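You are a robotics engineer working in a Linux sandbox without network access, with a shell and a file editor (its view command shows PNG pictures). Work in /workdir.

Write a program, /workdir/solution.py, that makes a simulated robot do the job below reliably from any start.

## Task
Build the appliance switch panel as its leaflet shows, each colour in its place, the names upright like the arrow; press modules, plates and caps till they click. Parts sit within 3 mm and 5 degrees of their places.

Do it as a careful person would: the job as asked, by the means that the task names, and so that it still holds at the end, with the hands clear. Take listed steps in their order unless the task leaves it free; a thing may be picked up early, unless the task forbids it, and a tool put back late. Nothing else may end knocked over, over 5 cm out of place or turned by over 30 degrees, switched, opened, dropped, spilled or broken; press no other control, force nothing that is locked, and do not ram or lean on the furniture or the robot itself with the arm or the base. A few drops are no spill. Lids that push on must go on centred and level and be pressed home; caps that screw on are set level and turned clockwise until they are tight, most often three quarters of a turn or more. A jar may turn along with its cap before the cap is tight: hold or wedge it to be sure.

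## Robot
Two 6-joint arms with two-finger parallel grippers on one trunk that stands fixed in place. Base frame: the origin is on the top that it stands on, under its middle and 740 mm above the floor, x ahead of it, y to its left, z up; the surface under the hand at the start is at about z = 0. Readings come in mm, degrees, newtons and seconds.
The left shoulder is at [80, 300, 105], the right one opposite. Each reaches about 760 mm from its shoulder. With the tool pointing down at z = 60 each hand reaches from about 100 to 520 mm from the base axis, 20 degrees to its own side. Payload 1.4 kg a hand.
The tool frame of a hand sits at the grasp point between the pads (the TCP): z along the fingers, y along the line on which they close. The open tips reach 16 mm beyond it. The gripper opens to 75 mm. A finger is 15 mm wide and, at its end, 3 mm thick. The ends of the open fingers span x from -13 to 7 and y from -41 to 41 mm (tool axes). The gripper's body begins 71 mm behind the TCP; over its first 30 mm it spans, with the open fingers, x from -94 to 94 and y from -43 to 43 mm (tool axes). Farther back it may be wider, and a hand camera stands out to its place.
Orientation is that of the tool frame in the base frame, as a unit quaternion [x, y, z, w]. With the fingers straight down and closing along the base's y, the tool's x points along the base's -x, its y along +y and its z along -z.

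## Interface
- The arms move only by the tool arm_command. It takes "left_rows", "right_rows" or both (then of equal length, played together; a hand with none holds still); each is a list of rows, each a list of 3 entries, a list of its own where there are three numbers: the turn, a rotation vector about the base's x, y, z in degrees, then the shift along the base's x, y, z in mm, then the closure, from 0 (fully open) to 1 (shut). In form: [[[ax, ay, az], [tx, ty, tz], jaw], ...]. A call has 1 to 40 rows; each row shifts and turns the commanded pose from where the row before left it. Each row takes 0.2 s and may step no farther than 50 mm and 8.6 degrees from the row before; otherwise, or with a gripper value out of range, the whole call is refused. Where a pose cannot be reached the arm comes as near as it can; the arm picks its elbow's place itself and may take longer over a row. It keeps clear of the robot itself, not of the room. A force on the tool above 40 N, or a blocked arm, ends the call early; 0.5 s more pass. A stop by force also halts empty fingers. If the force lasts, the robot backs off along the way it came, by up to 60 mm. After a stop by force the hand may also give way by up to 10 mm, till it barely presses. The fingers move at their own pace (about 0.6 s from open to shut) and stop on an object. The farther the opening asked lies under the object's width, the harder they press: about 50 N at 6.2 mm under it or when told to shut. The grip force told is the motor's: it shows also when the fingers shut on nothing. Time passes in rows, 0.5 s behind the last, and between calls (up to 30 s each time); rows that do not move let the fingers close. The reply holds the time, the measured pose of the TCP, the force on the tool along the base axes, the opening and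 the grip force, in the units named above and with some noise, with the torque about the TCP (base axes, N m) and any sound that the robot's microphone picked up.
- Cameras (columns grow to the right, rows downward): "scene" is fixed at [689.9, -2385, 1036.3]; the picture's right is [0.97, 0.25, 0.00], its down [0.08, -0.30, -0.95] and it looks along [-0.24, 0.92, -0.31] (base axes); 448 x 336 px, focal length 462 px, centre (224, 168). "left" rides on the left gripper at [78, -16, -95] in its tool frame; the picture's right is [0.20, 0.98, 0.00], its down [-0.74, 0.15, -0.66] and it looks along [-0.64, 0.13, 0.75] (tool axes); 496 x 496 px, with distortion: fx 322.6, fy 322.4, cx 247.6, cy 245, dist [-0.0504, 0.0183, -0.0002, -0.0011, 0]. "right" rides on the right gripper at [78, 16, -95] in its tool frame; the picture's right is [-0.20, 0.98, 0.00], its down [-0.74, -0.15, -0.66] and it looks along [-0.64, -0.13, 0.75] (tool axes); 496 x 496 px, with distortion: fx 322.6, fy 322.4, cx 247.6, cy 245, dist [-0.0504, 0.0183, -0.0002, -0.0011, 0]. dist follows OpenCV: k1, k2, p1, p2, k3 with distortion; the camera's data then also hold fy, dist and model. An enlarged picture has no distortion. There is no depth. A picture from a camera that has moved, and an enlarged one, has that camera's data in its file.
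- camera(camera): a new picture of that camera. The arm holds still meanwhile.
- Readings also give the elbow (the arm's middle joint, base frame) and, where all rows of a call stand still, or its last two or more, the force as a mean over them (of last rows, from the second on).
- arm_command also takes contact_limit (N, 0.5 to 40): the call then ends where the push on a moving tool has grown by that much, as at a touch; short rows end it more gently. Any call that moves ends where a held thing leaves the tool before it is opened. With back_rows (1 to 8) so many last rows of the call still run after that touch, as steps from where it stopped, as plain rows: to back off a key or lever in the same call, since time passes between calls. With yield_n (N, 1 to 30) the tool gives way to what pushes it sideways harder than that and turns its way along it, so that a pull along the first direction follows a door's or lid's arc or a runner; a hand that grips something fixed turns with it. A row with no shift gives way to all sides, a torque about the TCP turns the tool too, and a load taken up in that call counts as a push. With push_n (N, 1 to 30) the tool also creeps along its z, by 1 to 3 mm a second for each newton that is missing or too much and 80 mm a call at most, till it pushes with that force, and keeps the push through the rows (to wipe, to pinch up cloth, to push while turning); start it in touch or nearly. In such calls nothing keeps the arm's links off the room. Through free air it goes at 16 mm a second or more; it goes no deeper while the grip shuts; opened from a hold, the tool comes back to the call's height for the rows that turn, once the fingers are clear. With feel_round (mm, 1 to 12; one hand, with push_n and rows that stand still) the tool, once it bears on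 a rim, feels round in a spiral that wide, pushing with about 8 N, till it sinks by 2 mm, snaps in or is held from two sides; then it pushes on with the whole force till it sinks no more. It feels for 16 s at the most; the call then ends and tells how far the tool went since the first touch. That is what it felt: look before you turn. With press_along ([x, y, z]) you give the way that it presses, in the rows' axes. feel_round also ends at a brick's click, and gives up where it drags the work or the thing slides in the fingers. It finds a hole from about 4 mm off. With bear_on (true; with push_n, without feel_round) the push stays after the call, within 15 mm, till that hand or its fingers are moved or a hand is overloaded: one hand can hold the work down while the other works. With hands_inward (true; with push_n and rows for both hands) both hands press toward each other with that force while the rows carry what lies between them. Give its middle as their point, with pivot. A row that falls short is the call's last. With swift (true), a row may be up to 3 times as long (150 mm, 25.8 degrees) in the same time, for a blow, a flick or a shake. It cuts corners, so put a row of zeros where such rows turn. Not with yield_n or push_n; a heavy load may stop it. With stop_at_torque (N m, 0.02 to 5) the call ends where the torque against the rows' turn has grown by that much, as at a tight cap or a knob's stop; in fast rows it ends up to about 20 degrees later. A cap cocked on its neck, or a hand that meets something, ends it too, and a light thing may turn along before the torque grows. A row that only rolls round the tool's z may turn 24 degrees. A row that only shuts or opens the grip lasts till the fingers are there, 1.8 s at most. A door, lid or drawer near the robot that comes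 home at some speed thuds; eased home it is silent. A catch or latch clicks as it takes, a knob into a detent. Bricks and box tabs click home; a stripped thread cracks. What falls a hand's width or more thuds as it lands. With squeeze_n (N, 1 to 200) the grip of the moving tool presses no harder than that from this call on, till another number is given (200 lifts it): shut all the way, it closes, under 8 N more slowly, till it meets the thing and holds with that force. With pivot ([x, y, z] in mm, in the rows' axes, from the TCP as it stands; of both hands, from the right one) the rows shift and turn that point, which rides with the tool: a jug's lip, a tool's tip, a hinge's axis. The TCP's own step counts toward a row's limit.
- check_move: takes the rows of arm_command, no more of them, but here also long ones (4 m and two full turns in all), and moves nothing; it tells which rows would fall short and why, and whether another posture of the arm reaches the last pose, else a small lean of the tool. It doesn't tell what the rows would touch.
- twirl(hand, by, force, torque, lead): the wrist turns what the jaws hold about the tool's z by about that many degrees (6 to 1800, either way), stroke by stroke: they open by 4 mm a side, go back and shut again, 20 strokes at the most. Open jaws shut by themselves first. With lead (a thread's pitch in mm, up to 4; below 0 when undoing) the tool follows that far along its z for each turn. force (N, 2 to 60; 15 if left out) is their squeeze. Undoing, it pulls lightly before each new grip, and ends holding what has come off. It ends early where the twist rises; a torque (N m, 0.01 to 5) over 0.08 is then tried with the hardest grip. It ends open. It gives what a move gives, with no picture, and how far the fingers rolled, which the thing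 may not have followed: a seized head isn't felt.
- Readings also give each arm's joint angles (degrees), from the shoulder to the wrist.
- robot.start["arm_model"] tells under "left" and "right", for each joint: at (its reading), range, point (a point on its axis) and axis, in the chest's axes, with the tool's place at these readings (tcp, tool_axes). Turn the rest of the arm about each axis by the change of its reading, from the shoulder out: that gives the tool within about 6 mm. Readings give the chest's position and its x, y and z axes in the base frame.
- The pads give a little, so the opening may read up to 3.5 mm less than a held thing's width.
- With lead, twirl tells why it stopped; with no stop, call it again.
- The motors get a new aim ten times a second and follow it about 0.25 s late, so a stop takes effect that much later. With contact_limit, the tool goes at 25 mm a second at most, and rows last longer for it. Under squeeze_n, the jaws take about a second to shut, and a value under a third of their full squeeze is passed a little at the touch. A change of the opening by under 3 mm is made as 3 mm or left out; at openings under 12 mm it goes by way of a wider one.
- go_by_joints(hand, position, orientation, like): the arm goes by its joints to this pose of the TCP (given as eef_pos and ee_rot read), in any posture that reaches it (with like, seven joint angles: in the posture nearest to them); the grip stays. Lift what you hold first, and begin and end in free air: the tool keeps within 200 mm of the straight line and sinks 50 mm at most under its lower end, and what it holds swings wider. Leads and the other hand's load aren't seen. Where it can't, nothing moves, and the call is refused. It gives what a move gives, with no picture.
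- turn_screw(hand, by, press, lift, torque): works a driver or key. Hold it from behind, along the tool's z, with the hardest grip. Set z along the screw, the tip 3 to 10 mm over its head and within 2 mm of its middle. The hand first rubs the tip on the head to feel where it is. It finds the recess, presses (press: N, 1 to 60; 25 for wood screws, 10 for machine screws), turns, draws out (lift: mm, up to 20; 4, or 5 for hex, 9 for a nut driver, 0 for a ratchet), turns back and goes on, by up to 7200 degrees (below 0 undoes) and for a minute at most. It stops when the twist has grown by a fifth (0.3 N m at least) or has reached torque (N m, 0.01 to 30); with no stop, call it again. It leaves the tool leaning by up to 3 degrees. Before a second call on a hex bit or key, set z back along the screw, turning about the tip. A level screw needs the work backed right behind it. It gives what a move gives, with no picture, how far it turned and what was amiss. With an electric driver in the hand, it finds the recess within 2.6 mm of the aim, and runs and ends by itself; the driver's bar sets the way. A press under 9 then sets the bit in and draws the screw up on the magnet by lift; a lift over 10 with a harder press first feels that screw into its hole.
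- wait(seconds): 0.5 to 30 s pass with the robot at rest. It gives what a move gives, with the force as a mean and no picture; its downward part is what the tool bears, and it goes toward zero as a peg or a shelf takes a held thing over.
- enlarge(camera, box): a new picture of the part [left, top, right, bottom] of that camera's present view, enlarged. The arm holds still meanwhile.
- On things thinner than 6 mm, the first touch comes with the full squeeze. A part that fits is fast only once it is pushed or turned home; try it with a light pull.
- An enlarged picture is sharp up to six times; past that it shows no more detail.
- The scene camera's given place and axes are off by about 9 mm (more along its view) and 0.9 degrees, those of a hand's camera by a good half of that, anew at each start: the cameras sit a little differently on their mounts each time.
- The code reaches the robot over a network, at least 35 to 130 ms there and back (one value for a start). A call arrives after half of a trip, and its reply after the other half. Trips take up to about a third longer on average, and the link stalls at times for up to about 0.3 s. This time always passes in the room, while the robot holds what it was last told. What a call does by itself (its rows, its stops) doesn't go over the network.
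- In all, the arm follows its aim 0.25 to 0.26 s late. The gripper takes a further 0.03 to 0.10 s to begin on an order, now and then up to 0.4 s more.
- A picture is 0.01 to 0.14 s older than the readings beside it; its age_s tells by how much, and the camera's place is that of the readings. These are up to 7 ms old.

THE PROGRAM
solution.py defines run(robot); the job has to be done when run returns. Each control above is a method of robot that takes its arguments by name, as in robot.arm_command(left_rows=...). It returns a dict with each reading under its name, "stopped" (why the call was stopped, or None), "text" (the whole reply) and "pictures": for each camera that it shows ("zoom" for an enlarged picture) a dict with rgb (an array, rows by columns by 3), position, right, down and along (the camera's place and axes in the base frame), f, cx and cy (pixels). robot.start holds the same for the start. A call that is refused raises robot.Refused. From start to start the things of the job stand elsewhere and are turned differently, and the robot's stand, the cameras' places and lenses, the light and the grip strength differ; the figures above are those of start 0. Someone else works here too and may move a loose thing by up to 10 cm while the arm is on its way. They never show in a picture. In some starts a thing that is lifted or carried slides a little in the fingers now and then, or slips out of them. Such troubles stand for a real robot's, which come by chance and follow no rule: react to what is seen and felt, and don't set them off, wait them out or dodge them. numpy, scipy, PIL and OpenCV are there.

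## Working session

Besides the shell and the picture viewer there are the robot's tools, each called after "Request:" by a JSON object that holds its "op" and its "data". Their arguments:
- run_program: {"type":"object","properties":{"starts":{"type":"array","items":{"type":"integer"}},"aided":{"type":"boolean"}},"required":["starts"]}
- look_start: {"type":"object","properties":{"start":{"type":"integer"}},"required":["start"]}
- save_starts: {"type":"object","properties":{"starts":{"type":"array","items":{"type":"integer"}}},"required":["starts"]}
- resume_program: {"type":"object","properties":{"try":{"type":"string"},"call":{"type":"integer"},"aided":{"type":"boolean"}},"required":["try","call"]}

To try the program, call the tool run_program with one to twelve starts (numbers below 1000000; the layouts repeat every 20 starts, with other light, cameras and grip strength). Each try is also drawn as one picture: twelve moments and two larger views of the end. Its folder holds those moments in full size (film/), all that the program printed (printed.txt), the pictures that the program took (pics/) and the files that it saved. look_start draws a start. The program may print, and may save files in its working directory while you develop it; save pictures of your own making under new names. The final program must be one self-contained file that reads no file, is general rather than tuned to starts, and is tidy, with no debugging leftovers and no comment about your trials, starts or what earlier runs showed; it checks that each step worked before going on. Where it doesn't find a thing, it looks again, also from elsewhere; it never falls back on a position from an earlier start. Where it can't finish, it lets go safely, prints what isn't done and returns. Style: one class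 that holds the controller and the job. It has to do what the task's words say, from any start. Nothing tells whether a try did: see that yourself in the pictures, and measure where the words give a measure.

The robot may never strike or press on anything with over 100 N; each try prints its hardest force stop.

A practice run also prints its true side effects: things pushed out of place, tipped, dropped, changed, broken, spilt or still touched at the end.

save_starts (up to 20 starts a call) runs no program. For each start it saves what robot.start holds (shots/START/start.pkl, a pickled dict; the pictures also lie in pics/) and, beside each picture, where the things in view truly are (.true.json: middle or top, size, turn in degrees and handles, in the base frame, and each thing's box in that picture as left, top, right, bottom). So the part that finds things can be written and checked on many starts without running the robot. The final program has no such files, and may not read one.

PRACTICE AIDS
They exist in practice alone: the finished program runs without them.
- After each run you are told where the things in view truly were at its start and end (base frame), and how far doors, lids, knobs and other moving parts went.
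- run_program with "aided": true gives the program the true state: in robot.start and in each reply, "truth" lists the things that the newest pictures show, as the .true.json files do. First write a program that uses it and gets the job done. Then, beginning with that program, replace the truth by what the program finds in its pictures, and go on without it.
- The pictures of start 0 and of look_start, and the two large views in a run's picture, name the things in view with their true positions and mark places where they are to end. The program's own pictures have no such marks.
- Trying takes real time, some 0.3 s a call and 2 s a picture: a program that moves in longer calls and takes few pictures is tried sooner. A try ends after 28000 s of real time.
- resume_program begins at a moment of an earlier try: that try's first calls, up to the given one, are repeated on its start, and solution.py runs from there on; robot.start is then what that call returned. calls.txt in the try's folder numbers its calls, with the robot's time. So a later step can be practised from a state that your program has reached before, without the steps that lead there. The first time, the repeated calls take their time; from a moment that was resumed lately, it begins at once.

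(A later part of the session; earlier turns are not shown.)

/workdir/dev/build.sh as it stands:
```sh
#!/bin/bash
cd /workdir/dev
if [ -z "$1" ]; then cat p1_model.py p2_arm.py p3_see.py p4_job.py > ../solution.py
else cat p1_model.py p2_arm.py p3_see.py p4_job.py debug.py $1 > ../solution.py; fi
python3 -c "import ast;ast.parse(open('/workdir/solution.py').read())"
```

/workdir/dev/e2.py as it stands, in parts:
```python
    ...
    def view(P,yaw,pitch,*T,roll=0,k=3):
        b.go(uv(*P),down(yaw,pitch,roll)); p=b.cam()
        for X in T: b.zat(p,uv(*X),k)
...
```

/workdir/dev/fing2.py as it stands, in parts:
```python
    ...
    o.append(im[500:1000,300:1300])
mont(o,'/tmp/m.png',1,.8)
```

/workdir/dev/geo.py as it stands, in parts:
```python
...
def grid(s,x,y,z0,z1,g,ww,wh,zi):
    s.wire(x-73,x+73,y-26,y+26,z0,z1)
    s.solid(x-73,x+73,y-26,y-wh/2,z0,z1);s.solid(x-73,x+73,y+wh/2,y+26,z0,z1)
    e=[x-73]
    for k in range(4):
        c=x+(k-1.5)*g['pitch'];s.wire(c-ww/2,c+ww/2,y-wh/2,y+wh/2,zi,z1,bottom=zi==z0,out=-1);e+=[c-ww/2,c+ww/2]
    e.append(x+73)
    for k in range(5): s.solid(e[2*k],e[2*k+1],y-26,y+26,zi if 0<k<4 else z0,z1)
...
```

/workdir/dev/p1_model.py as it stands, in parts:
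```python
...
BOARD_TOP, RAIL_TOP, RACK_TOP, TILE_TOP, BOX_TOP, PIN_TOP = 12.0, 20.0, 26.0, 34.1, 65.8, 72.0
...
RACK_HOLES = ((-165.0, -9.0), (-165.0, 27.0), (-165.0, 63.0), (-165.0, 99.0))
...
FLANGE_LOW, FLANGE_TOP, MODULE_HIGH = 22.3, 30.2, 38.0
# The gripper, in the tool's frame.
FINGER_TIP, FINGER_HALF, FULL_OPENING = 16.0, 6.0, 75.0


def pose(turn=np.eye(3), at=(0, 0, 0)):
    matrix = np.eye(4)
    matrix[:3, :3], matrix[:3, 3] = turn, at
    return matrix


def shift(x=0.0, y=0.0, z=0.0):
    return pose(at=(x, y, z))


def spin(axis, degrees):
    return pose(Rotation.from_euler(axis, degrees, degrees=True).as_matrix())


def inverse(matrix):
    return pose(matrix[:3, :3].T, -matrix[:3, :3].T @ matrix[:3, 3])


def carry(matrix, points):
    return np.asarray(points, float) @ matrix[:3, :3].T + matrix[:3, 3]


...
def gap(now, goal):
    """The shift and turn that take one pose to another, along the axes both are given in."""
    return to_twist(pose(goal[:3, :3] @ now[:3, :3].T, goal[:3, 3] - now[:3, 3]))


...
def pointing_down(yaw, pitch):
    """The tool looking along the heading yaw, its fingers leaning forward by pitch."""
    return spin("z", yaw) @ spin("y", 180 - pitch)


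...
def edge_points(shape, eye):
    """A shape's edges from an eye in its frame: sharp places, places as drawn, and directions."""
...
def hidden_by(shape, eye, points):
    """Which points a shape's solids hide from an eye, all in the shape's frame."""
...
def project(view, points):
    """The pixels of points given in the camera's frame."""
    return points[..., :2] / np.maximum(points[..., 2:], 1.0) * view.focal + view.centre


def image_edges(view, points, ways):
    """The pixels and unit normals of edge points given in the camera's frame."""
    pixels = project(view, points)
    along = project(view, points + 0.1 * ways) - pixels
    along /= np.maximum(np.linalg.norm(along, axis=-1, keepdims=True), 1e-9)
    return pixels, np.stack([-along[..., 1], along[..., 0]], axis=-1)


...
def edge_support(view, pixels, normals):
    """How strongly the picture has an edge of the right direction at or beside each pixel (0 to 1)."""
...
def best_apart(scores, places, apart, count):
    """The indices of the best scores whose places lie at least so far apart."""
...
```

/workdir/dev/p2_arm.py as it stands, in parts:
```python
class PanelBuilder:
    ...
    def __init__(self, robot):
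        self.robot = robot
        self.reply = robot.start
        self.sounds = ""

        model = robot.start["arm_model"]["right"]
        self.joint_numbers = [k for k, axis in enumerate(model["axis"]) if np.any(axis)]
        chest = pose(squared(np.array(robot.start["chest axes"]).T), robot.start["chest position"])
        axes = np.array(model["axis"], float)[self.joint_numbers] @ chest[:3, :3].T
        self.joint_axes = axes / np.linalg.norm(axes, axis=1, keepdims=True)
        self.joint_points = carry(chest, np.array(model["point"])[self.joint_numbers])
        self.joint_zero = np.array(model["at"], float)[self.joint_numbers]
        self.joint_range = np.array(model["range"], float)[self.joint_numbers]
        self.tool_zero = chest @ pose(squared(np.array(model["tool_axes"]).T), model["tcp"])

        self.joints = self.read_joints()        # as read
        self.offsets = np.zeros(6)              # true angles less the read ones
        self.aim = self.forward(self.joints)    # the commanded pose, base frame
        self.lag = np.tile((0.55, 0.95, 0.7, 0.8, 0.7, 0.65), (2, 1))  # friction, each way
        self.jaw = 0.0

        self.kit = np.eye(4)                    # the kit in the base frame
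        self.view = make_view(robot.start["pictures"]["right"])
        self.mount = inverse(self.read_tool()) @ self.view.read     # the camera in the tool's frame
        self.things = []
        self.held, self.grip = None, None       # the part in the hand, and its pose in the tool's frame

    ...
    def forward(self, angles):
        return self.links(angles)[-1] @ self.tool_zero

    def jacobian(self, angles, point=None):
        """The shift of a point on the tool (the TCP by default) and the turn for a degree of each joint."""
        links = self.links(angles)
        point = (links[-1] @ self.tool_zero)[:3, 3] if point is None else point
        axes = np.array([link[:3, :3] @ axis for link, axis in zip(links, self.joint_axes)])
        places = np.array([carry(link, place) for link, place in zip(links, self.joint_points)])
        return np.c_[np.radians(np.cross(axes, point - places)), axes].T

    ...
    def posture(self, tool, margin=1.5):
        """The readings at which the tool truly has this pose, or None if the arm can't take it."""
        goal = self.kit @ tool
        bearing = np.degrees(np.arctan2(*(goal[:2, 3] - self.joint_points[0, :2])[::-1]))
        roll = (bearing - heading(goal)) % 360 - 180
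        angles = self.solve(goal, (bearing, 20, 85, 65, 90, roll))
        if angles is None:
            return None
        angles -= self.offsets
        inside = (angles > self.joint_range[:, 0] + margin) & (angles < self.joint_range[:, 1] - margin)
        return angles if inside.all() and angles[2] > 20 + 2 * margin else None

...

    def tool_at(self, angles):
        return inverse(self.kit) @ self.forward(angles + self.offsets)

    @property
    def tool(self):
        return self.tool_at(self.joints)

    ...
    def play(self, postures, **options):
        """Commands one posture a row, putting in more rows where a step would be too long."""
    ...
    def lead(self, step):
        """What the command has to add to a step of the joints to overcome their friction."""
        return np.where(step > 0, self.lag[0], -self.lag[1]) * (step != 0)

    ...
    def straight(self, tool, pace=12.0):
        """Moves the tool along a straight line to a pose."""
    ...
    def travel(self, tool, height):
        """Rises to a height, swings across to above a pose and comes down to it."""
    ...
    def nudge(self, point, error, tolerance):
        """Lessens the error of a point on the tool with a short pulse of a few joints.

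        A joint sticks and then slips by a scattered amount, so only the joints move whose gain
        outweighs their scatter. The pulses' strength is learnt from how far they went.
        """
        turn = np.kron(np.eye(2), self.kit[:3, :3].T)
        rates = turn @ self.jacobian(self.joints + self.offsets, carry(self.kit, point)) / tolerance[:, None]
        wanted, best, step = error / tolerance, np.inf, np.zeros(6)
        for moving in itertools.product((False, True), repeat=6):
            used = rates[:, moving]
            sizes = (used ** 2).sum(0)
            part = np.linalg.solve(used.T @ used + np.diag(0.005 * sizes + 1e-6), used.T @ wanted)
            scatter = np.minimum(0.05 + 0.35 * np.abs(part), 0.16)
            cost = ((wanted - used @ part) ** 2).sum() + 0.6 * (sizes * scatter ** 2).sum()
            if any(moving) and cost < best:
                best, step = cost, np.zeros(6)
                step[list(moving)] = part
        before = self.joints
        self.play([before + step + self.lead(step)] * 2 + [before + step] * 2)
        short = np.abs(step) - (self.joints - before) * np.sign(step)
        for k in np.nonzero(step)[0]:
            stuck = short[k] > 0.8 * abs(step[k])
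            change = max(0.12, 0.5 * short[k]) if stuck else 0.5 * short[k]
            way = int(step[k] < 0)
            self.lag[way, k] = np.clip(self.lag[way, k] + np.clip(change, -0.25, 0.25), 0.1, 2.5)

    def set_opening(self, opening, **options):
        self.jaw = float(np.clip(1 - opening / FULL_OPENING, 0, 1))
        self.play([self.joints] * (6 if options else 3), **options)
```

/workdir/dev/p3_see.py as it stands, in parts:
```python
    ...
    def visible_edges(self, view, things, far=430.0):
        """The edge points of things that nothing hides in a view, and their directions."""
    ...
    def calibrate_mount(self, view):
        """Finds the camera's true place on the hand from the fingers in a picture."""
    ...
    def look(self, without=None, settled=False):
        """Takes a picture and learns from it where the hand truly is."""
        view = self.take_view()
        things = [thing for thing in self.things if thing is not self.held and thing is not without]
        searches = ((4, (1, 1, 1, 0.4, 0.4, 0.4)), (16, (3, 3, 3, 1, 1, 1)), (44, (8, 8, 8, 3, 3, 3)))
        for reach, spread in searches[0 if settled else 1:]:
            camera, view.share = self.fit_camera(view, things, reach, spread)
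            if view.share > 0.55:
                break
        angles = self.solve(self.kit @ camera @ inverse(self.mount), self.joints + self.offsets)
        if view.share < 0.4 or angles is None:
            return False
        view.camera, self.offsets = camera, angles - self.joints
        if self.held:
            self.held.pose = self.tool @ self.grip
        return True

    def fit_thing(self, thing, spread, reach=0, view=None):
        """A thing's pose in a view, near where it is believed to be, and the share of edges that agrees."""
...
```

```bash
cd /workdir/dev && python3 - <<'E'
import re
s=open('p2_arm.py').read()
s=s.replace("""        self.offsets = np.zeros(6)              # true angles less the read ones
""","""        self.samples = [(self.joints, np.zeros(6))]     # postures, and the true angles less the read ones there
""")
s=s.replace("""        angles -= self.offsets
        inside""","""        angles -= self.offsets_at(angles - self.offsets_at(angles))
        inside""")
s=s.replace("""    def tool_at(self, angles):
        return inverse(self.kit) @ self.forward(angles + self.offsets)
""","""    def offsets_at(self, angles):
        \"\"\"How far the readings are off in a posture, from the nearest pictures and above all the last.\"\"\"
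        postures, offsets = np.array(self.samples).transpose(1, 0, 2)
        weights = (1 + (((postures - angles) * POSTURE_SCALE) ** 2).sum(1)) ** -2.0
        weights[-1] *= 20
        return weights @ offsets / weights.sum()

    def learn_offsets(self, offsets):
        self.samples = [(angles, old) for angles, old in self.samples
                        if old.any() and np.linalg.norm((angles - self.joints) * POSTURE_SCALE) > 8]
        self.samples.append((self.joints, offsets))

    def tool_at(self, angles):
        return inverse(self.kit) @ self.forward(angles + self.offsets_at(angles))

    def rates_at(self, point):
        \"\"\"The shift of a point that rides with the tool, and the turn, for a degree of each joint.\"\"\"
        rates = self.jacobian(self.joints + self.offsets_at(self.joints), carry(self.kit, point))
        return np.kron(np.eye(2), self.kit[:3, :3].T) @ rates
""")
s=s.replace("""        turn = np.kron(np.eye(2), self.kit[:3, :3].T)
        rates = turn @ self.jacobian(self.joints + self.offsets, carry(self.kit, point)) / tolerance[:, None]
""","""        rates = self.rates_at(point) / tolerance[:, None]
""")
open('p2_arm.py','w').write(s)
s=open('p3_see.py').read()
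s=s.replace("self.joints + self.offsets)","self.joints)")
s=s.replace("""        view.camera, self.offsets = camera, angles - self.joints
""","""        view.camera = camera
        self.learn_offsets(angles - self.joints)
""")
open('p3_see.py','w').write(s)
s=open('p1_model.py').read()
s=s.replace("""FINGER_TIP, FINGER_HALF, FULL_OPENING = 16.0, 6.0, 75.0
""","""FINGER_TIP, FINGER_HALF, FULL_OPENING = 16.0, 6.0, 75.0

# The six joints: how stiff they are (N mm a degree), and how much each counts in comparing postures.
STIFFNESS = np.radians([80e3, 80e3, 80e3, 10e3, 10e3, 10e3])
POSTURE_SCALE = np.array([1.0, 1.0, 0.7, 0.5, 0.5, 0.3])
""")
open('p1_model.py','w').write(s)
E
cat > p4_job.py <<'E'

    # ------------------------------------------------------------------ handling

    def align(self, measure, tolerance, tries=25, good_enough=1.6):
        """Nudges the arm until a pose that rides with the tool meets its goal.

        measure takes a picture and gives both poses, or None if it can't tell.
        """
        tolerance = np.array(tolerance, float)
        for attempt in range(tries):
            poses = measure(attempt > 0)
            if poses is None:
                return False
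            error = gap(*poses)
            self.trace(attempt, error)
            if np.abs(error / tolerance).max() < 1 + (good_enough - 1) * attempt / tries:
                return True
            self.nudge(poses[0][:3, 3], error, tolerance)
        return False

    def lowered(self, height):
        """The posture in which the shoulder alone has brought the held part to a height."""
        angles = self.joints.copy()
        rate = self.rates_at(self.held.pose[:3, 3])[2, 1]
        for _ in range(2):
            angles[1] += (height - (self.tool_at(angles) @ self.grip)[2, 3]) / rate
        return angles

    def pick(self, thing, grasp, width, spare, squeeze):
        """Takes a thing with the tool at the pose grasp in its frame."""
        tips = shift(z=FINGER_TIP)
        self.jaw = 1 - min(width + spare, FULL_OPENING) / FULL_OPENING
        self.travel(shift(z=30) @ thing.pose @ grasp, 130)
        for rise, tolerance in ((30, (2, 2, 3, 1, 1, 1)), (0, (1, 1, 0.6, 1.5, 1.5, 1.5))):
            def measure(settled):
                if not self.look(thing, settled):
                    return None
                place, share = self.fit_thing(thing, (3, 3, 0.02, 0.02, 0.02, 3), 0 if settled else 16)
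                self.note("thing", gap(thing.pose, place), share)
                thing.pose = place
                return self.tool @ tips, shift(z=rise) @ thing.pose @ grasp @ tips
            if not rise:
                self.straight(shift(z=1) @ thing.pose @ grasp)
            if not self.align(measure, tolerance, 12):
                self.note("align failed")
        self.overlay("pregrasp")
        self.set_opening(0, squeeze_n=squeeze)
        self.look(thing)
        place, share = self.fit_thing(thing, (2, 2, 0.15, 1, 1, 2), 8)
        self.note("closed", self.opening, self.reply["right_grasp_force"], gap(thing.pose, place), share)
        thing.pose = place
        self.held, self.grip = thing, inverse(self.tool) @ place
        self.overlay("closed")
        self.straight(shift(z=25) @ self.tool)
        self.look()
        place, share = self.fit_thing(thing, (2, 2, 2, 2, 2, 2), 8)
        self.note("lifted", self.opening, gap(thing.pose, place), share)
        self.overlay("lifted")

    def hover(self, goal, rim, tolerance):
        """Brings the held part over its place, so that the shoulder can lower it onto the rim's height."""
        thing = self.held
        at_rim = shift(z=rim - goal[2, 3]) @ goal
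        self.travel(shift(z=22) @ at_rim @ inverse(self.grip), 135)
        self.look()
        place, share = self.fit_thing(thing, (2, 2, 2, 2, 2, 2), 8)
        self.note("arrived", self.opening, gap(thing.pose, place), share)
        self.straight(shift(z=6) @ at_rim @ inverse(self.grip))

        def measure(settled):
            if not self.look(settled=settled):
                return None
            landed = self.tool_at(self.lowered(rim)) @ self.grip
            landed[2, 3] = thing.pose[2, 3]
            return landed, shift(z=4) @ at_rim
        self.align(measure, (1.5, 1.5, 1.5, 0.7, 0.7, 0.8), 8)
        done = self.align(measure, tolerance, 30)
        place, share = self.fit_thing(thing, (2, 2, 2, 2, 2, 2))
        self.note("hover", done, gap(thing.pose, place), share)
        self.overlay("hover")

    def sink(self, height):
        angles = self.lowered(height)
        step = angles - self.joints
        count = int(step[1] / 0.3) + 1
        self.play([self.joints + step * k / count + self.lead(step) for k in range(1, count + 1)] + [angles + self.lead(step)] * 2)

    def press(self, point, forces):
        rates = self.rates_at(point)
        start = self.joints.copy()
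        for force in forces:
            self.sounds = ""
            self.play([start - force * rates[2] * 180 / np.pi * 180 / np.pi / STIFFNESS * np.pi / 180] * 4)
            self.state(f"press {force}")
            if "click" in self.sounds:
                break
E
cat > debug.py <<'E'


import time,pickle
np.set_printoptions(precision=2,suppress=True,linewidth=220)
class Dev(PanelBuilder):
    nv=0;nc=0;goal=None
    def take_reply(self,reply):
        super().take_reply(reply);self.nc+=1
        x=[l for l in reply['text'].split('\n') if not l.startswith(('left_','right_','chest','clock','right joints allow'))]
        if x or reply['stopped']: print('   !!',self.nc,reply['clock'],reply['stopped'],x)
    def take_view(self):
        self.nc+=1;self.nv+=1
        return super().take_view()
    def note(self,*a): print('  ',self.nc,*[round(x,2) if isinstance(x,float) else x for x in a])
    def trace(self, attempt, error):
        print("     al", attempt, error, round(self.view.share, 2))
    def state(self,tag):
        self.look();t=self.held;r=self.reply
        if t is None: self.note(tag,'tip',(self.tool@shift(z=16))[:3,3],'F',r.get('right_mean force'));return
        place,share=self.fit_thing(t,(2,2,2,2,2,2),6)
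        self.note(tag,'off goal',gap(self.goal,t.pose),'fit',gap(self.goal,place),share,'F',r.get('right_mean force'),self.opening)
    def overlay(self,name,view=None,k=2):
        v=view or self.view;im=cv2.resize(v.rgb[...,::-1],None,fx=k,fy=k,interpolation=cv2.INTER_CUBIC)
        for things,c in (([t for t in self.things if t is not self.held],(0,255,0)),([self.held] if self.held else [],(255,0,255))):
            if things:
                P,_=self.visible_edges(v,things)
                for x,y in ((project(v,carry(inverse(v.camera),P))+.5)*k).astype(int): im[y-1:y+1,x]=c
        cv2.imwrite(f'o{self.nc:04d}_{name}.jpg',im[::-1,::-1],[1,92])
    def nominal(self):
        self.kit=shift(357,-279,0)@spin('z',-45)
        a=self.add_thing;a('board',np.eye(4));a('panel',np.eye(4))
        for y in (4,90): a('frame',shift(-285,y,20));a('plate',shift(285,y,20))
        for k in range(4):
            a('holder',shift(-160-60*k,-85,12));a('switch',shift(160+60*k,-85,12),('yellow','blue','red','green')[k])
            a('cap',shift(163.4,-22+43*k,12));a('fuse',shift(*RACK_HOLES[k],15.2),('black','red','red','black')[k])
    def dump(self,name):
        pickle.dump({k:v for k,v in self.__dict__.items() if k not in('robot','reply','view')},open(f'state_{self.nc:04d}_{name}.pkl','wb'))
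E
cat > t2.py <<'E'
def run(robot):
    b=Dev(robot);b.nominal()
    print(b.calibrate_mount(b.view))
    b.travel(shift(0,-20,150)@pointing_down(60,10),150);print(b.look(),b.view.share)
    def get(kind,n): return [t for t in b.things if t.kind==kind][n]
    def grasp(z,yaw,pitch): return shift(z=z)@pointing_down(yaw,pitch)@shift(z=-16)
    def release(w):
        t=b.held;b.set_opening(w);b.held=None;t.pose=b.goal
        b.straight(shift(z=25)@b.tool);b.look(t);p,s=b.fit_thing(t,(2,2,2,2,2,2),10);b.note('final',gap(b.goal,p),s);t.pose=p;b.overlay('final')
    for n,y in ((1,40),(0,-40)):
        t=get('frame',n);b.pick(t,grasp(2.2,0,10),52,14,40)
        b.goal=shift(0,y,BOX_TOP);b.hover(b.goal,71,(.4,.4,1.5,1.5,.7,.4))
        b.sink(65);b.state('sunk');b.overlay('sunk');b.sink(63);b.state('sunk');release(62)
    b.dump('frames')
    b.travel(shift(150,-60,140)@pointing_down(0,15),140);print(b.look(),b.view.share)
    t=get('switch',0);b.pick(t,grasp(FLANGE_LOW+2.5,0,12),42,14,40)
    b.goal=shift(-14,40,72.8-22.3);b.hover(b.goal,72.8,(.3,.3,1.5,2,2,.8))
    b.sink(67);b.state('sunk');b.overlay('sunk')
    b.straight(shift(z=-2)@b.goal@inverse(b.grip),4);b.state('down');b.overlay('down')
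    b.press(t.pose[:3,3]+(0,0,26),(5,10,15,20,25,30,35));b.overlay('pressed');b.play([b.joints]*3);release(52)
E
python3 - <<'E'
s=open('/workdir/dev/p4_job.py').read()
s=s.replace("force * rates[2] * 180 / np.pi * 180 / np.pi / STIFFNESS * np.pi / 180","force * np.degrees(rates[2]) / STIFFNESS")
open('/workdir/dev/p4_job.py','w').write(s)
E
./build.sh t2.py
```

```text
(no output)
```

Request:
{"op": "run_program", "data": {"starts": [14]}}

```text
start 14: the program ran to its end; ended at 186 s after 159 calls; force stops 0; side effects: wg frame0 is still touched; picture: runs/011_start14/film.png
truly, at the start (base frame, mm): grid frame middle [219.0, -14.0, 24.0], turned -45.0 degrees; grid frame middle [158.0, -75.0, 24.0], turned -45.0 degrees; front plate middle [622.0, -417.0, 26.0], turned -45.0 degrees; front plate middle [561.0, -478.0, 26.0], turned -45.0 degrees; red switch module middle [495.0, -537.0, 31.0], turned -45.0 degrees; fuse holder middle [184.0, -226.0, 31.0], turned -45.0 degrees; yellow switch module middle [410.0, -453.0, 31.0], turned -45.0 degrees; fuse holder middle [141.0, -184.0, 31.0], turned -45.0 degrees; green switch module middle [537.0, -580.0, 31.0], turned -45.0 degrees; fuse holder middle [99.0, -141.0, 31.0], turned -45.0 degrees; blue switch module middle [453.0, -495.0, 31.0], turned -45.0 degrees; fuse holder middle [57.0, -99.0, 31.0], turned -45.0 degrees; tiled switch panel middle [357.0, -279.0, 42.0], turned -45.0 degrees; switch kit board middle [357.0, -279.0, 13.0], turned -45.0 degrees
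truly, at the end (base frame, mm): grid frame middle [385.0, -251.0, 90.0], turned -45.0 degrees; grid frame middle [329.0, -307.0, 70.0], turned -45.0 degrees; front plate middle [622.0, -417.0, 26.0], turned -45.0 degrees; front plate middle [561.0, -478.0, 26.0], turned -45.0 degrees; red switch module middle [495.0, -537.0, 31.0], turned -45.0 degrees; fuse holder middle [184.0, -226.0, 31.0], turned -45.0 degrees; yellow switch module middle [437.0, -477.0, 31.0], turned -45.0 degrees; fuse holder middle [141.0, -184.0, 31.0], turned -45.0 degrees; green switch module middle [537.0, -580.0, 31.0], turned -45.0 degrees; fuse holder middle [99.0, -141.0, 31.0], turned -45.0 degrees; blue switch module middle [454.0, -497.0, 31.0], turned -45.0 degrees; fuse holder middle [57.0, -99.0, 31.0], turned -45.0 degrees; fuse cap middle [548.0, -319.0, 20.0], turned -45.0 degrees; tiled switch panel middle [357.0, -279.0, 42.0], turned -45.0 degrees; switch kit board middle [357.0, -279.0, 13.0], turned -45.0 degrees; switch panel leaflet middle [614.0, -167.0, 133.0], turned -42.0 degrees
 -1.34  0.82 -0.44] 0.68
   108 thing [-0.48 -0.23 -0.    0.   -0.   -0.81] 0.15
     al 5 [ 0.28 -5.39 -1.56 -1.21  0.84 -1.4 ] 0.67
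   110 thing [ 0.06  0.3  -0.   -0.   -0.   -0.69] 0.13
     al 6 [-0.   -5.25 -1.76 -0.86  1.11 -0.82] 0.68
   112 thing [-0.51  0.25  0.   -0.   -0.   -0.3 ] 0.12
     al 7 [-0.43  1.63  0.48  1.25  1.39 -0.57] 0.67
   114 thing [ 0.3   0.17 -0.   -0.    0.    0.42] 0.24
     al 8 [0.02 0.76 0.47 1.   1.36 0.42] 0.66
   116 closed 2.3 0.1 [-0.8   1.49 -0.01 -0.44 -0.18  0.17] 0.21
   118 lifted 0.0 [ 2.15  0.69  0.14 -1.16  1.02 -0.55] 0.31
   120 arrived 0.0 [-0.68  2.5  -0.5  -0.05 -0.78 -0.41] 0.36
     al 0 [ 0.93  0.76  1.22  1.07 -0.49 -0.19] 0.78
     al 1 [ 1.34  1.87  2.91  0.5  -0.1   0.01] 0.78
     al 2 [ 1.07  1.57  2.19  0.52 -0.11  0.02] 0.79
     al 3 [-1.29 -1.83 -1.87  0.42 -0.04  0.  ] 0.78
     al 4 [0.65 0.82 1.54 0.01 0.25 0.02] 0.78
     al 0 [0.65 0.81 1.53 0.   0.25 0.02] 0.77
     al 1 [-0.44 -0.75 -1.   -0.31  0.46  0.01] 0.77
     al 2 [ 0.26  0.3   2.22 -0.08  0.31 -0.24] 0.77
     al 3 [ 0.24  0.28 -0.52 -0.07  0.34 -0.22] 0.77
   137 hover True [ 0.45  0.84  0.07 -0.21  0.2  -0.61] 0.17
   139 sunk off goal [-0.74 -0.9  14.61 -1.02  0.45  0.26] fit [-0.09  0.59 16.03 -4.32  0.53 -0.07] 0.3 F [-1.67, -0.48, 0.94] 0.0
   141 down off goal [ 0.19  0.44 -2.21 -0.51  0.01  0.26] fit [-0.94  1.65 -4.64 -1.37 -0.32 -0.6 ] 0.29 F None 0.0
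   143 press 5 off goal [-1.05 -1.46 -6.03 -1.13  0.37  0.24] fit [-0.49  0.77 -5.95 -2.16  0.81 -1.58] 0.33 F [-0.09, 0.13, 1.91] 0.0
   145 press 10 off goal [ -3.12  -5.53 -14.04  -2.35   1.18   0.22] fit [ -3.63  -1.38 -13.35  -0.7    0.11  -0.1 ] 0.38 F [0.05, -0.14, 2.87] 0.0
   147 press 15 off goal [ -2.94  -5.89 -14.65  -2.47   1.09   0.17] fit [ -2.64  -5.86 -14.49  -2.1    0.91  -0.08] 0.34 F [-0.91, -0.19, 7.62] 0.0
   149 press 20 off goal [ -2.95  -5.89 -14.66  -2.48   1.12   0.18] fit [ -2.18  -5.65 -14.62  -1.72   0.49  -0.2 ] 0.37 F [1.77, 0.32, 13.19] 0.0
   151 press 25 off goal [ -2.95  -5.89 -14.66  -2.48   1.1    0.17] fit [ -2.63  -5.89 -14.5   -2.2    0.98  -0.06] 0.34 F [-0.28, -0.31, 17.11] 0.0
   153 press 30 off goal [ -2.93  -5.89 -14.68  -2.49   1.09   0.16] fit [ -2.81  -5.71 -14.44  -1.81   0.91  -0.02] 0.36 F [-0.52, 0.54, 22.16] 0.0
   155 press 35 off goal [ -2.94  -5.89 -14.68  -2.5    1.1    0.15] fit [ -2.3   -5.64 -14.73  -1.76   0.85  -0.08] 0.33 F [0.32, 0.25, 24.75] 0.0
   159 final [ 4.01  1.06  2.85 -0.65 -0.56 -0.32] 0.3
```

```bash
cd /workdir && cut -c1-200 runs/011_start14/printed.txt | head -130; ls runs/011_start14
```

```text
True
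True 0.8119851534745324
   4 thing [-0.    0.13  0.   -0.   -0.   -0.04] 0.86
     al 0 [10.78  1.69  5.81  0.78  1.13 -0.3 ] 0.77
   6 thing [-0.07 -0.07  0.   -0.   -0.    0.06] 0.85
     al 1 [-2.17 -0.98  2.32  0.24  0.56  0.27] 0.8
   8 thing [ 0.06  0.03  0.    0.   -0.    0.01] 0.83
     al 2 [-0.17  0.34  0.57  0.33 -0.12 -0.04] 0.78
   10 thing [-0.09  0.02  0.    0.   -0.    0.01] 0.85
     al 0 [ 0.06 -0.2  -3.35  0.02 -0.17 -0.07] 0.83
   12 thing [ 0.   -0.02  0.   -0.   -0.   -0.02] 0.85
     al 1 [ 0.38 -1.45 -1.11  0.01 -0.17 -0.08] 0.83
   14 thing [-0.02  0.    0.   -0.   -0.    0.  ] 0.86
     al 2 [ 0.35 -1.42 -1.09  0.02 -0.17 -0.09] 0.83
   16 thing [ 0.01 -0.02  0.   -0.   -0.   -0.01] 0.85
     al 3 [-0.15  0.55  0.36  0.35 -0.09 -0.09] 0.83
   18 closed 51.1 34.5 [-0.03 -0.29  0.04 -0.05 -0.08  0.01] 0.82
   20 lifted 51.1 [ 0.03 -0.02  0.07 -0.05  0.19 -0.07] 0.84
   22 arrived 51.1 [-0.11  0.02  0.19  0.22  0.19 -0.05] 0.78
     al 0 [ 2.2   3.01 -1.    1.13 -0.79 -0.16] 0.79
     al 1 [0.67 1.03 2.22 0.11 0.   0.01] 0.78
     al 2 [ 1.42  1.97  1.56  0.45 -0.3  -0.01] 0.8
     al 3 [ 0.39  0.54  1.18  0.3  -0.16  0.04] 0.79
     al 0 [ 0.52  0.48  1.17  0.32 -0.12  0.02] 0.79
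     al 1 [ 0.15  0.04  1.13  0.2  -0.05  0.03] 0.79
   33 hover True [-0.16  0.02  0.23  0.04  0.19 -0.02] 0.8
   35 sunk off goal [-0.68 -0.16  1.37 -0.87  0.49  0.02] fit [-1.06 -0.03  1.9  -1.01  0.76 -0.2 ] 0.73 F [-2.27, -0.92, 1.89] 51.1
   37 sunk off goal [-0.54 -0.06  0.86 -1.    0.56  0.01] fit [-0.91  0.11  1.47 -1.11  0.35 -0.21] 0.74 F [-5.12, -0.94, 2.67] 51.1
   40 final [-0.28  0.24  0.46  0.2  -0.01  0.07] 0.8
   42 thing [-0.03  0.2   0.   -0.   -0.   -0.  ] 0.83
     al 0 [ 8.06  1.31 -2.53  0.53 -0.22 -0.12] 0.77
   44 thing [-0.    0.12  0.   -0.   -0.   -0.03] 0.83
     al 1 [ 0.33  0.72 -2.91 -0.33 -0.13 -0.02] 0.77
   46 thing [ 0.01 -0.35  0.   -0.   -0.    0.12] 0.84
     al 0 [-0.7   0.88 -0.62  0.13  0.15  0.14] 0.74
   48 thing [ 0.01 -0.06  0.   -0.   -0.    0.07] 0.83
     al 1 [ 1.15 -1.18  1.11 -0.02 -0.3   0.22] 0.74
   50 thing [-0.02  0.1   0.   -0.   -0.   -0.04] 0.82
     al 2 [ 0.52 -1.57 -1.4  -0.52 -0.27  0.19] 0.76
   52 thing [ 0.03 -0.01  0.   -0.   -0.    0.02] 0.82
     al 3 [ 0.11 -0.01  1.58  0.26 -0.06 -0.02] 0.75
   54 thing [-0.   -0.01  0.   -0.   -0.    0.03] 0.81
     al 4 [ 0.07 -0.06  0.91  0.19 -0.04  0.04] 0.77
   56 thing [-0.02 -0.03  0.   -0.   -0.   -0.04] 0.83
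     al 5 [ 0.03  0.14  0.92  0.23 -0.02 -0.29] 0.76
   58 thing [-0.   -0.    0.   -0.   -0.   -0.01] 0.84
     al 6 [ 0.23 -0.49 -0.87 -0.21 -0.17 -0.3 ] 0.75
   60 thing [ 0.01  0.01  0.   -0.   -0.    0.03] 0.84
     al 7 [ 0.14 -0.2  -0.02 -0.   -0.1  -0.27] 0.76
   62 closed 51.1 33.9 [-0.03  0.26  0.06 -0.34  0.   -0.07] 0.84
   64 lifted 51.1 [-0.13  0.12  0.4   0.34  0.25 -0.04] 0.88
   66 arrived 51.1 [ 0.03 -0.01  0.11  0.52  0.05  0.11] 0.82
     al 0 [ 1.2   1.96 -1.88  1.24 -1.2   0.36] 0.72
     al 1 [ 2.03  0.39  1.09 -0.06  0.14 -0.25] 0.72
     al 2 [ 1.31  0.61  0.79 -0.03  0.15 -0.1 ] 0.72
     al 0 [ 1.29  0.64  0.76 -0.05  0.14 -0.12] 0.72
     al 1 [-0.87 -1.15 -1.38 -0.07  0.13  0.23] 0.72
     al 2 [ 1.33  0.82  0.81  0.34 -0.23 -0.02] 0.73
     al 3 [0.13 0.59 0.81 0.36 0.03 0.  ] 0.73
     al 4 [ 0.47  0.26  0.73  0.26 -0.03 -0.01] 0.73
     al 5 [-0.41 -0.41 -1.03  0.16  0.06 -0.01] 0.72
   83 hover True [-0.08  0.03  0.15 -0.01  0.11  0.06] 0.81
   85 sunk off goal [-0.61 -0.36  1.18 -0.77  0.5   0.  ] fit [-0.65 -0.31  1.42 -0.72  0.23  0.08] 0.79 F [-1.65, -0.37, 1.23] 51.1
   87 sunk off goal [-0.25 -0.28  0.45 -0.93  0.59  0.02] fit [-0.19 -0.25  0.57 -0.9  -0.21  0.11] 0.8 F [-3.39, -0.2, 2.29] 51.1
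   90 final [-0.36 -0.02  0.88  0.14 -0.07  0.15] 0.82
True 0.742208412449311
   94 thing [ 6.61  3.34  0.    0.    0.   -2.43] 0.14
     al 0 [ 6.61  6.4  -2.53  0.14  0.15 -1.55] 0.72
   96 thing [-0.76  0.18 -0.   -0.   -0.    0.1 ] 0.09
     al 1 [ 0.65 -1.54 -1.69 -0.31  0.43 -0.33] 0.71
   98 thing [ 7.26  6.78  0.   -0.    0.    1.06] 0.24
     al 0 [ 8.31  5.41 -4.6  -0.23  0.2   0.82] 0.71
   100 thing [ 0.2  -0.1   0.   -0.    0.    0.48] 0.12
     al 1 [-0.34 -0.39 -3.25 -0.99  0.44  1.07] 0.68
   102 thing [ 1.57 -1.13  0.   -0.    0.    0.5 ] 0.14
     al 2 [ 0.59 -3.44 -2.29 -1.56  0.55  0.32] 0.68
   104 thing [ 0.14 -0.09 -0.    0.   -0.   -0.72] 0.14
     al 3 [ 0.37 -3.68 -2.03 -1.54  0.68 -0.81] 0.68
   106 thing [ 0.39 -0.81 -0.    0.    0.   -0.28] 0.13
     al 4 [ 0.49 -4.69 -1.98 -1.34  0.82 -0.44] 0.68
   108 thing [-0.48 -0.23 -0.    0.   -0.   -0.81] 0.15
     al 5 [ 0.28 -5.39 -1.56 -1.21  0.84 -1.4 ] 0.67
   110 thing [ 0.06  0.3  -0.   -0.   -0.   -0.69] 0.13
     al 6 [-0.   -5.25 -1.76 -0.86  1.11 -0.82] 0.68
   112 thing [-0.51  0.25  0.   -0.   -0.   -0.3 ] 0.12
     al 7 [-0.43  1.63  0.48  1.25  1.39 -0.57] 0.67
   114 thing [ 0.3   0.17 -0.   -0.    0.    0.42] 0.24
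     al 8 [0.02 0.76 0.47 1.   1.36 0.42] 0.66
   116 closed 2.3 0.1 [-0.8   1.49 -0.01 -0.44 -0.18  0.17] 0.21
   118 lifted 0.0 [ 2.15  0.69  0.14 -1.16  1.02 -0.55] 0.31
   120 arrived 0.0 [-0.68  2.5  -0.5  -0.05 -0.78 -0.41] 0.36
     al 0 [ 0.93  0.76  1.22  1.07 -0.49 -0.19] 0.78
     al 1 [ 1.34  1.87  2.91  0.5  -0.1   0.01] 0.78
     al 2 [ 1.07  1.57  2.19  0.52 -0.11  0.02] 0.79
     al 3 [-1.29 -1.83 -1.87  0.42 -0.04  0.  ] 0.78
     al 4 [0.65 0.82 1.54 0.01 0.25 0.02] 0.78
     al 0 [0.65 0.81 1.53 0.   0.25 0.02] 0.77
     al 1 [-0.44 -0.75 -1.   -0.31  0.46  0.01] 0.77
     al 2 [ 0.26  0.3   2.22 -0.08  0.31 -0.24] 0.77
     al 3 [ 0.24  0.28 -0.52 -0.07  0.34 -0.22] 0.77
   137 hover True [ 0.45  0.84  0.07 -0.21  0.2  -0.61] 0.17
   139 sunk off goal [-0.74 -0.9  14.61 -1.02  0.45  0.26] fit [-0.09  0.59 16.03 -4.32  0.53 -0.07] 0.3 F [-1.67, -0.48, 0.94] 0.0
   141 down off goal [ 0.19  0.44 -2.21 -0.51  0.01  0.26] fit [-0.94  1.65 -4.64 -1.37 -0.32 -0.6 ] 0.29 F None 0.0
   143 press 5 off goal [-1.05 -1.46 -6.03 -1.13  0.37  0.24] fit [-0.49  0.77 -5.95 -2.16  0.81 -1.58] 0.33 F [-0.09, 0.13, 1.91] 0.0
   145 press 10 off goal [ -3.12  -5.53 -14.04  -2.35   1.18   0.22] fit [ -3.63  -1.38 -13.35  -0.7    0.11  -0.1 ] 0.38 F [0.05, -0.14, 2.87] 0.0
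   147 press 15 off goal [ -2.94  -5.89 -14.65  -2.47   1.09   0.17] fit [ -2.64  -5.86 -14.49  -2.1    0.91  -0.08] 0.34 F [-0.91, -0.19, 7.62] 0.0
   149 press 20 off goal [ -2.95  -5.89 -14.66  -2.48   1.12   0.18] fit [ -2.18  -5.65 -14.62  -1.72   0.49  -0.2 ] 0.37 F [1.77, 0.32, 13.19] 0.0
   151 press 25 off goal [ -2.95  -5.89 -14.66  -2.48   1.1    0.17] fit [ -2.63  -5.89 -14.5   -2.2    0.98  -0.06] 0.34 F [-0.28, -0.31, 17.11] 0.0
   153 press 30 off goal [ -2.93  -5.89 -14.68  -2.49   1.09   0.16] fit [ -2.81  -5.71 -14.44  -1.81   0.91  -0.02] 0.36 F [-0.52, 0.54, 22.16] 0.0
   155 press 35 off goal [ -2.94  -5.89 -14.68  -2.5    1.1    0.15] fit [ -2.3   -5.64 -14.73  -1.76   0.85  -0.08] 0.33 F [0.32, 0.25, 24.75] 0.0
   159 final [ 4.01  1.06  2.85 -0.65 -0.56 -0.32] 0.3
calls.txt
film
film.png
o0016_pregrasp.jpg
o0018_closed.jpg
o0020_lifted.jpg
o0033_hover.jpg
o0035_sunk.jpg
o0040_final.jpg
o0060_pregrasp.jpg
o0062_closed.jpg
o0064_lifted.jpg
o0083_hover.jpg
o0085_sunk.jpg
o0090_final.jpg
o0114_pregrasp.jpg
o0116_closed.jpg
o0118_lifted.jpg
o0137_hover.jpg
o0139_sunk.jpg
o0141_down.jpg
o0155_pressed.jpg
o0159_final.jpg
pics
printed.txt
solution.py
state_0090_frames.pkl
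```

```bash
cd /workdir && cat > dev/ov.py <<'E'
import sys,glob,cv2,numpy as np
run=sorted(glob.glob(f'/workdir/runs/{sys.argv[1]}*'))[0]
fs=[sorted(glob.glob(f'{run}/o{int(n):04d}*'))[0] for n in sys.argv[2].split(',')]
cols=int(sys.argv[3]) if len(sys.argv)>3 else 3
S=int(sys.argv[4]) if len(sys.argv)>4 else 600
ims=[]
for f in fs:
    im=cv2.imread(f)
    if len(sys.argv)>5:
        a=[int(x) for x in sys.argv[5].split(',')];im=im[a[1]:a[3],a[0]:a[2]]
    im=cv2.resize(im,(S,S*im.shape[0]//im.shape[1]),interpolation=cv2.INTER_AREA);cv2.putText(im,f.split('/')[-1][1:-4],(5,20),0,.7,(0,255,255),2);ims.append(im)
while len(ims)%cols: ims.append(ims[0]*0)
cv2.imwrite('/tmp/m.png',np.vstack([np.hstack(ims[i:i+cols]) for i in range(0,len(ims),cols)]))
E
python3 dev/ov.py 011 18,33,40,90,114,116 3 560
```

```text
(no output)
```

View /tmp/m.png

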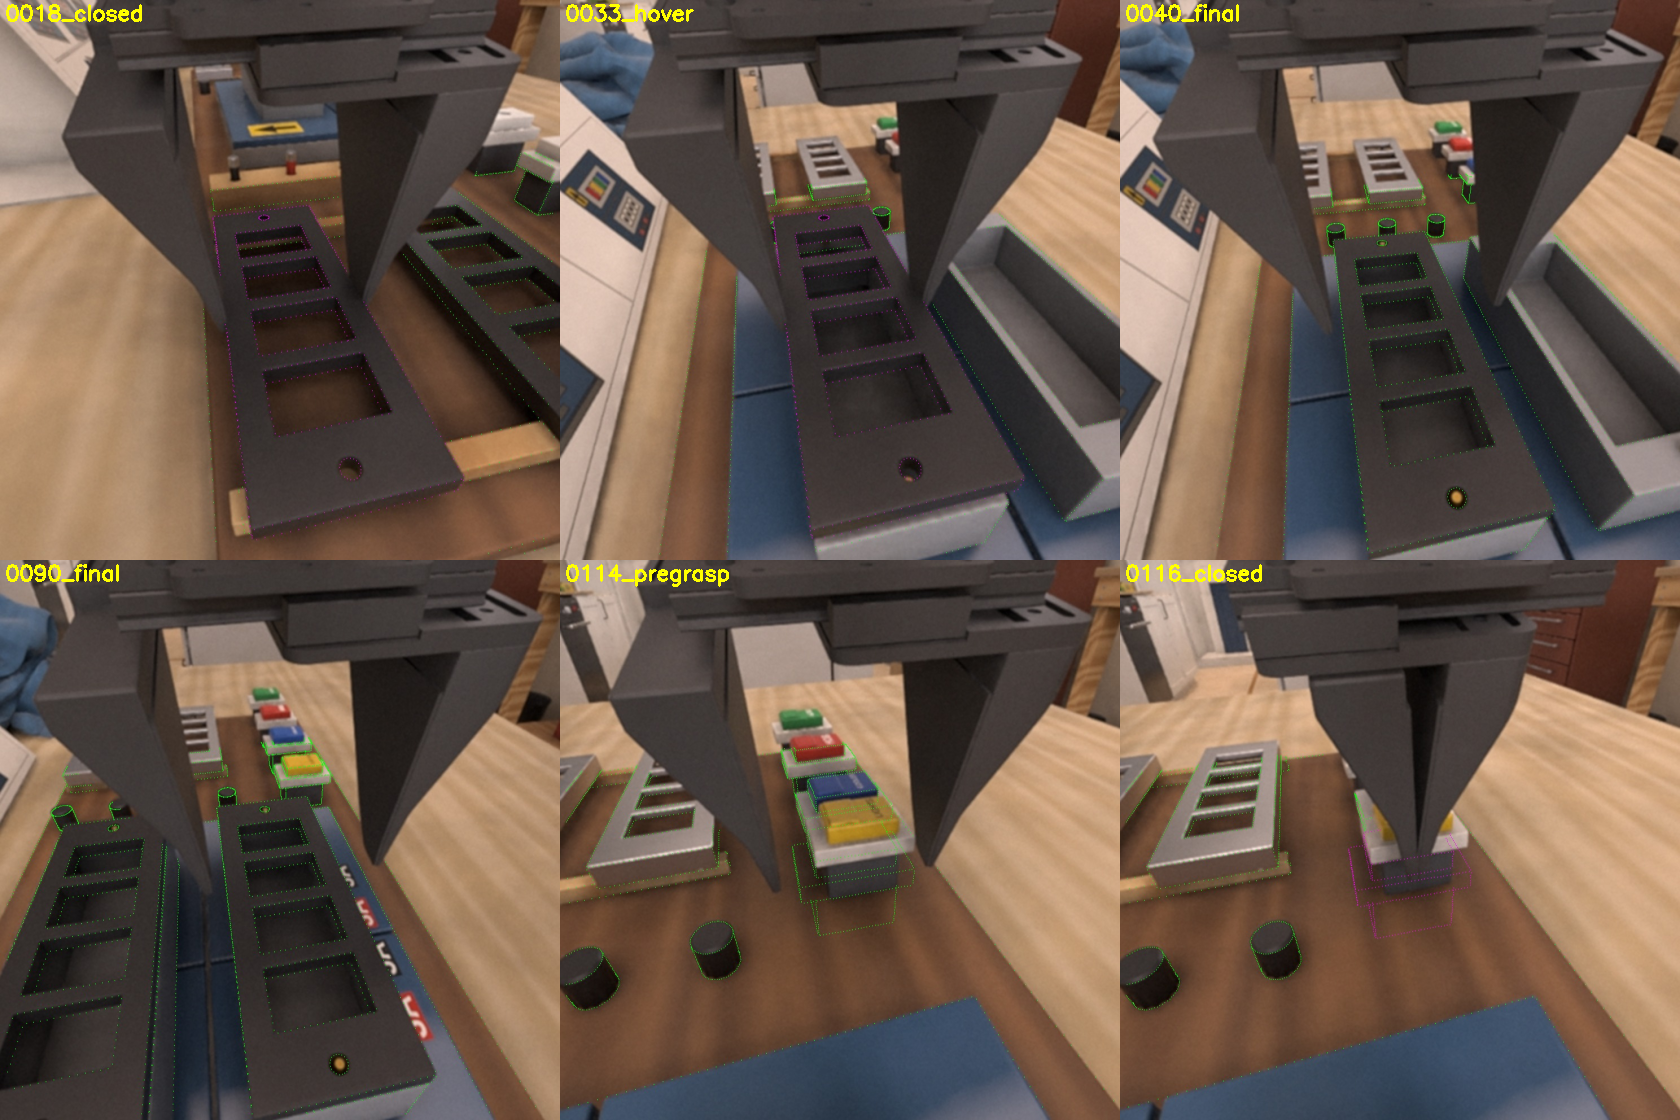

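```bash
cd /workdir/dev && cat >> p1_model.py <<'E'


def scan(view, shape, rests, centre, radius, count, step=2.0):
    """The poses round a centre at which a shape's edges are best borne out by a view.

    rests are the ways it may lie, as poses over the origin. Each is slid across a level grid.
    """
    cells, margin = int(radius / step), int(np.linalg.norm(shape.corners, axis=1).max() / step) + 2
    line = np.arange(-cells - margin, cells + margin + 1) * step
    ground = np.stack(np.meshgrid(line + centre[0], line + centre[1], [0.0], indexing="ij"), axis=-1)[:, :, 0]
    back, layers, size = inverse(view.camera), {}, 2 * cells + 1
    ground = carry(back, ground).astype(np.float32)

    def layer(height, *way):
        if (height, *way) not in layers:
            seen = ground + (height * step * back[:3, 2]).astype(np.float32)
            layers[(height, *way)] = edge_support(view, *image_edges(view, seen, np.float32(back[:3, :3] @ way)))
        return layers[(height, *way)]

    best, lying = np.zeros((size, size), np.float32), np.zeros((size, size), int)
    for number, rest in enumerate(rests):
        eye = carry(inverse(shift(*centre) @ rest), view.camera[:3, 3])
        points, _, ways = edge_points(shape, eye)
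        shown = np.nonzero(~hidden_by(shape, eye, points))[0]
        shown = shown[::len(shown) // 160 + 1]
        ways = np.rint(2.4 * ways[shown] @ rest[:3, :3].T)
        ways *= np.sign(ways @ (25, 5, 1))[:, None]
        score = np.zeros_like(best)
        for (x, y, z), way in zip(np.rint(carry(rest, points[shown]) / step).astype(int), ways):
            score += layer(z, *way)[margin + x:margin + x + size, margin + y:margin + y + size] / len(shown)
        lying[score > best] = number
        best = np.maximum(best, score)
    places = np.stack(np.meshgrid(line[margin:-margin], line[margin:-margin], indexing="ij"), axis=-1).reshape(-1, 2)
    return [(shift(*(places[k] + centre)) @ rests[lying.flat[k]], float(best.flat[k]))
            for k in best_apart(best.ravel(), places, 10, count)]
E
cat >> p3_see.py <<'E'

    def lookout(self, target, yaw, distance):
        """The tool's pose from which a point lies in the clear part of the picture."""
        turn = pointing_down(yaw, 4)
        return shift(*target) @ turn @ shift(*-(self.mount[:3, 3] + distance * np.array([-0.36, -0.07, 0.93])))
E
cat > t3.py <<'E'
def run(robot):
    b=Dev(robot);b.nominal()
    print(b.calibrate_mount(b.view))
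    V=[]
    def shot(tag):
        ok=b.look();print(tag,ok,round(b.view.share,2),b.offsets_at(b.joints),b.joints,b.tool[:3,3]);b.overlay(tag)
        v=b.view;V.append(dict(tag=tag,rgb=v.rgb,camera=v.camera,focal=v.focal,centre=v.centre,mount=b.mount,opening=b.opening,joints=b.joints,read=v.read))
    for P,yaw,d in (((0,0,30),45,420),((0,0,30),60,330),((-250,-60,20),110,300),((-250,50,20),110,300),((-250,0,20),110,400),((250,-60,20),45,300),((250,50,20),45,300),((250,0,20),45,400),((250,0,20),80,330),((-165,45,30),110,200)):
        b.travel(b.lookout(P,yaw,d),170);shot('s')
    b.travel(shift(0,-40,200)@pointing_down(90,10),200);shot('leaf')
    pickle.dump(V,open('views.pkl','wb'))
E
./build.sh t3.py
```

```text
(no output)
```

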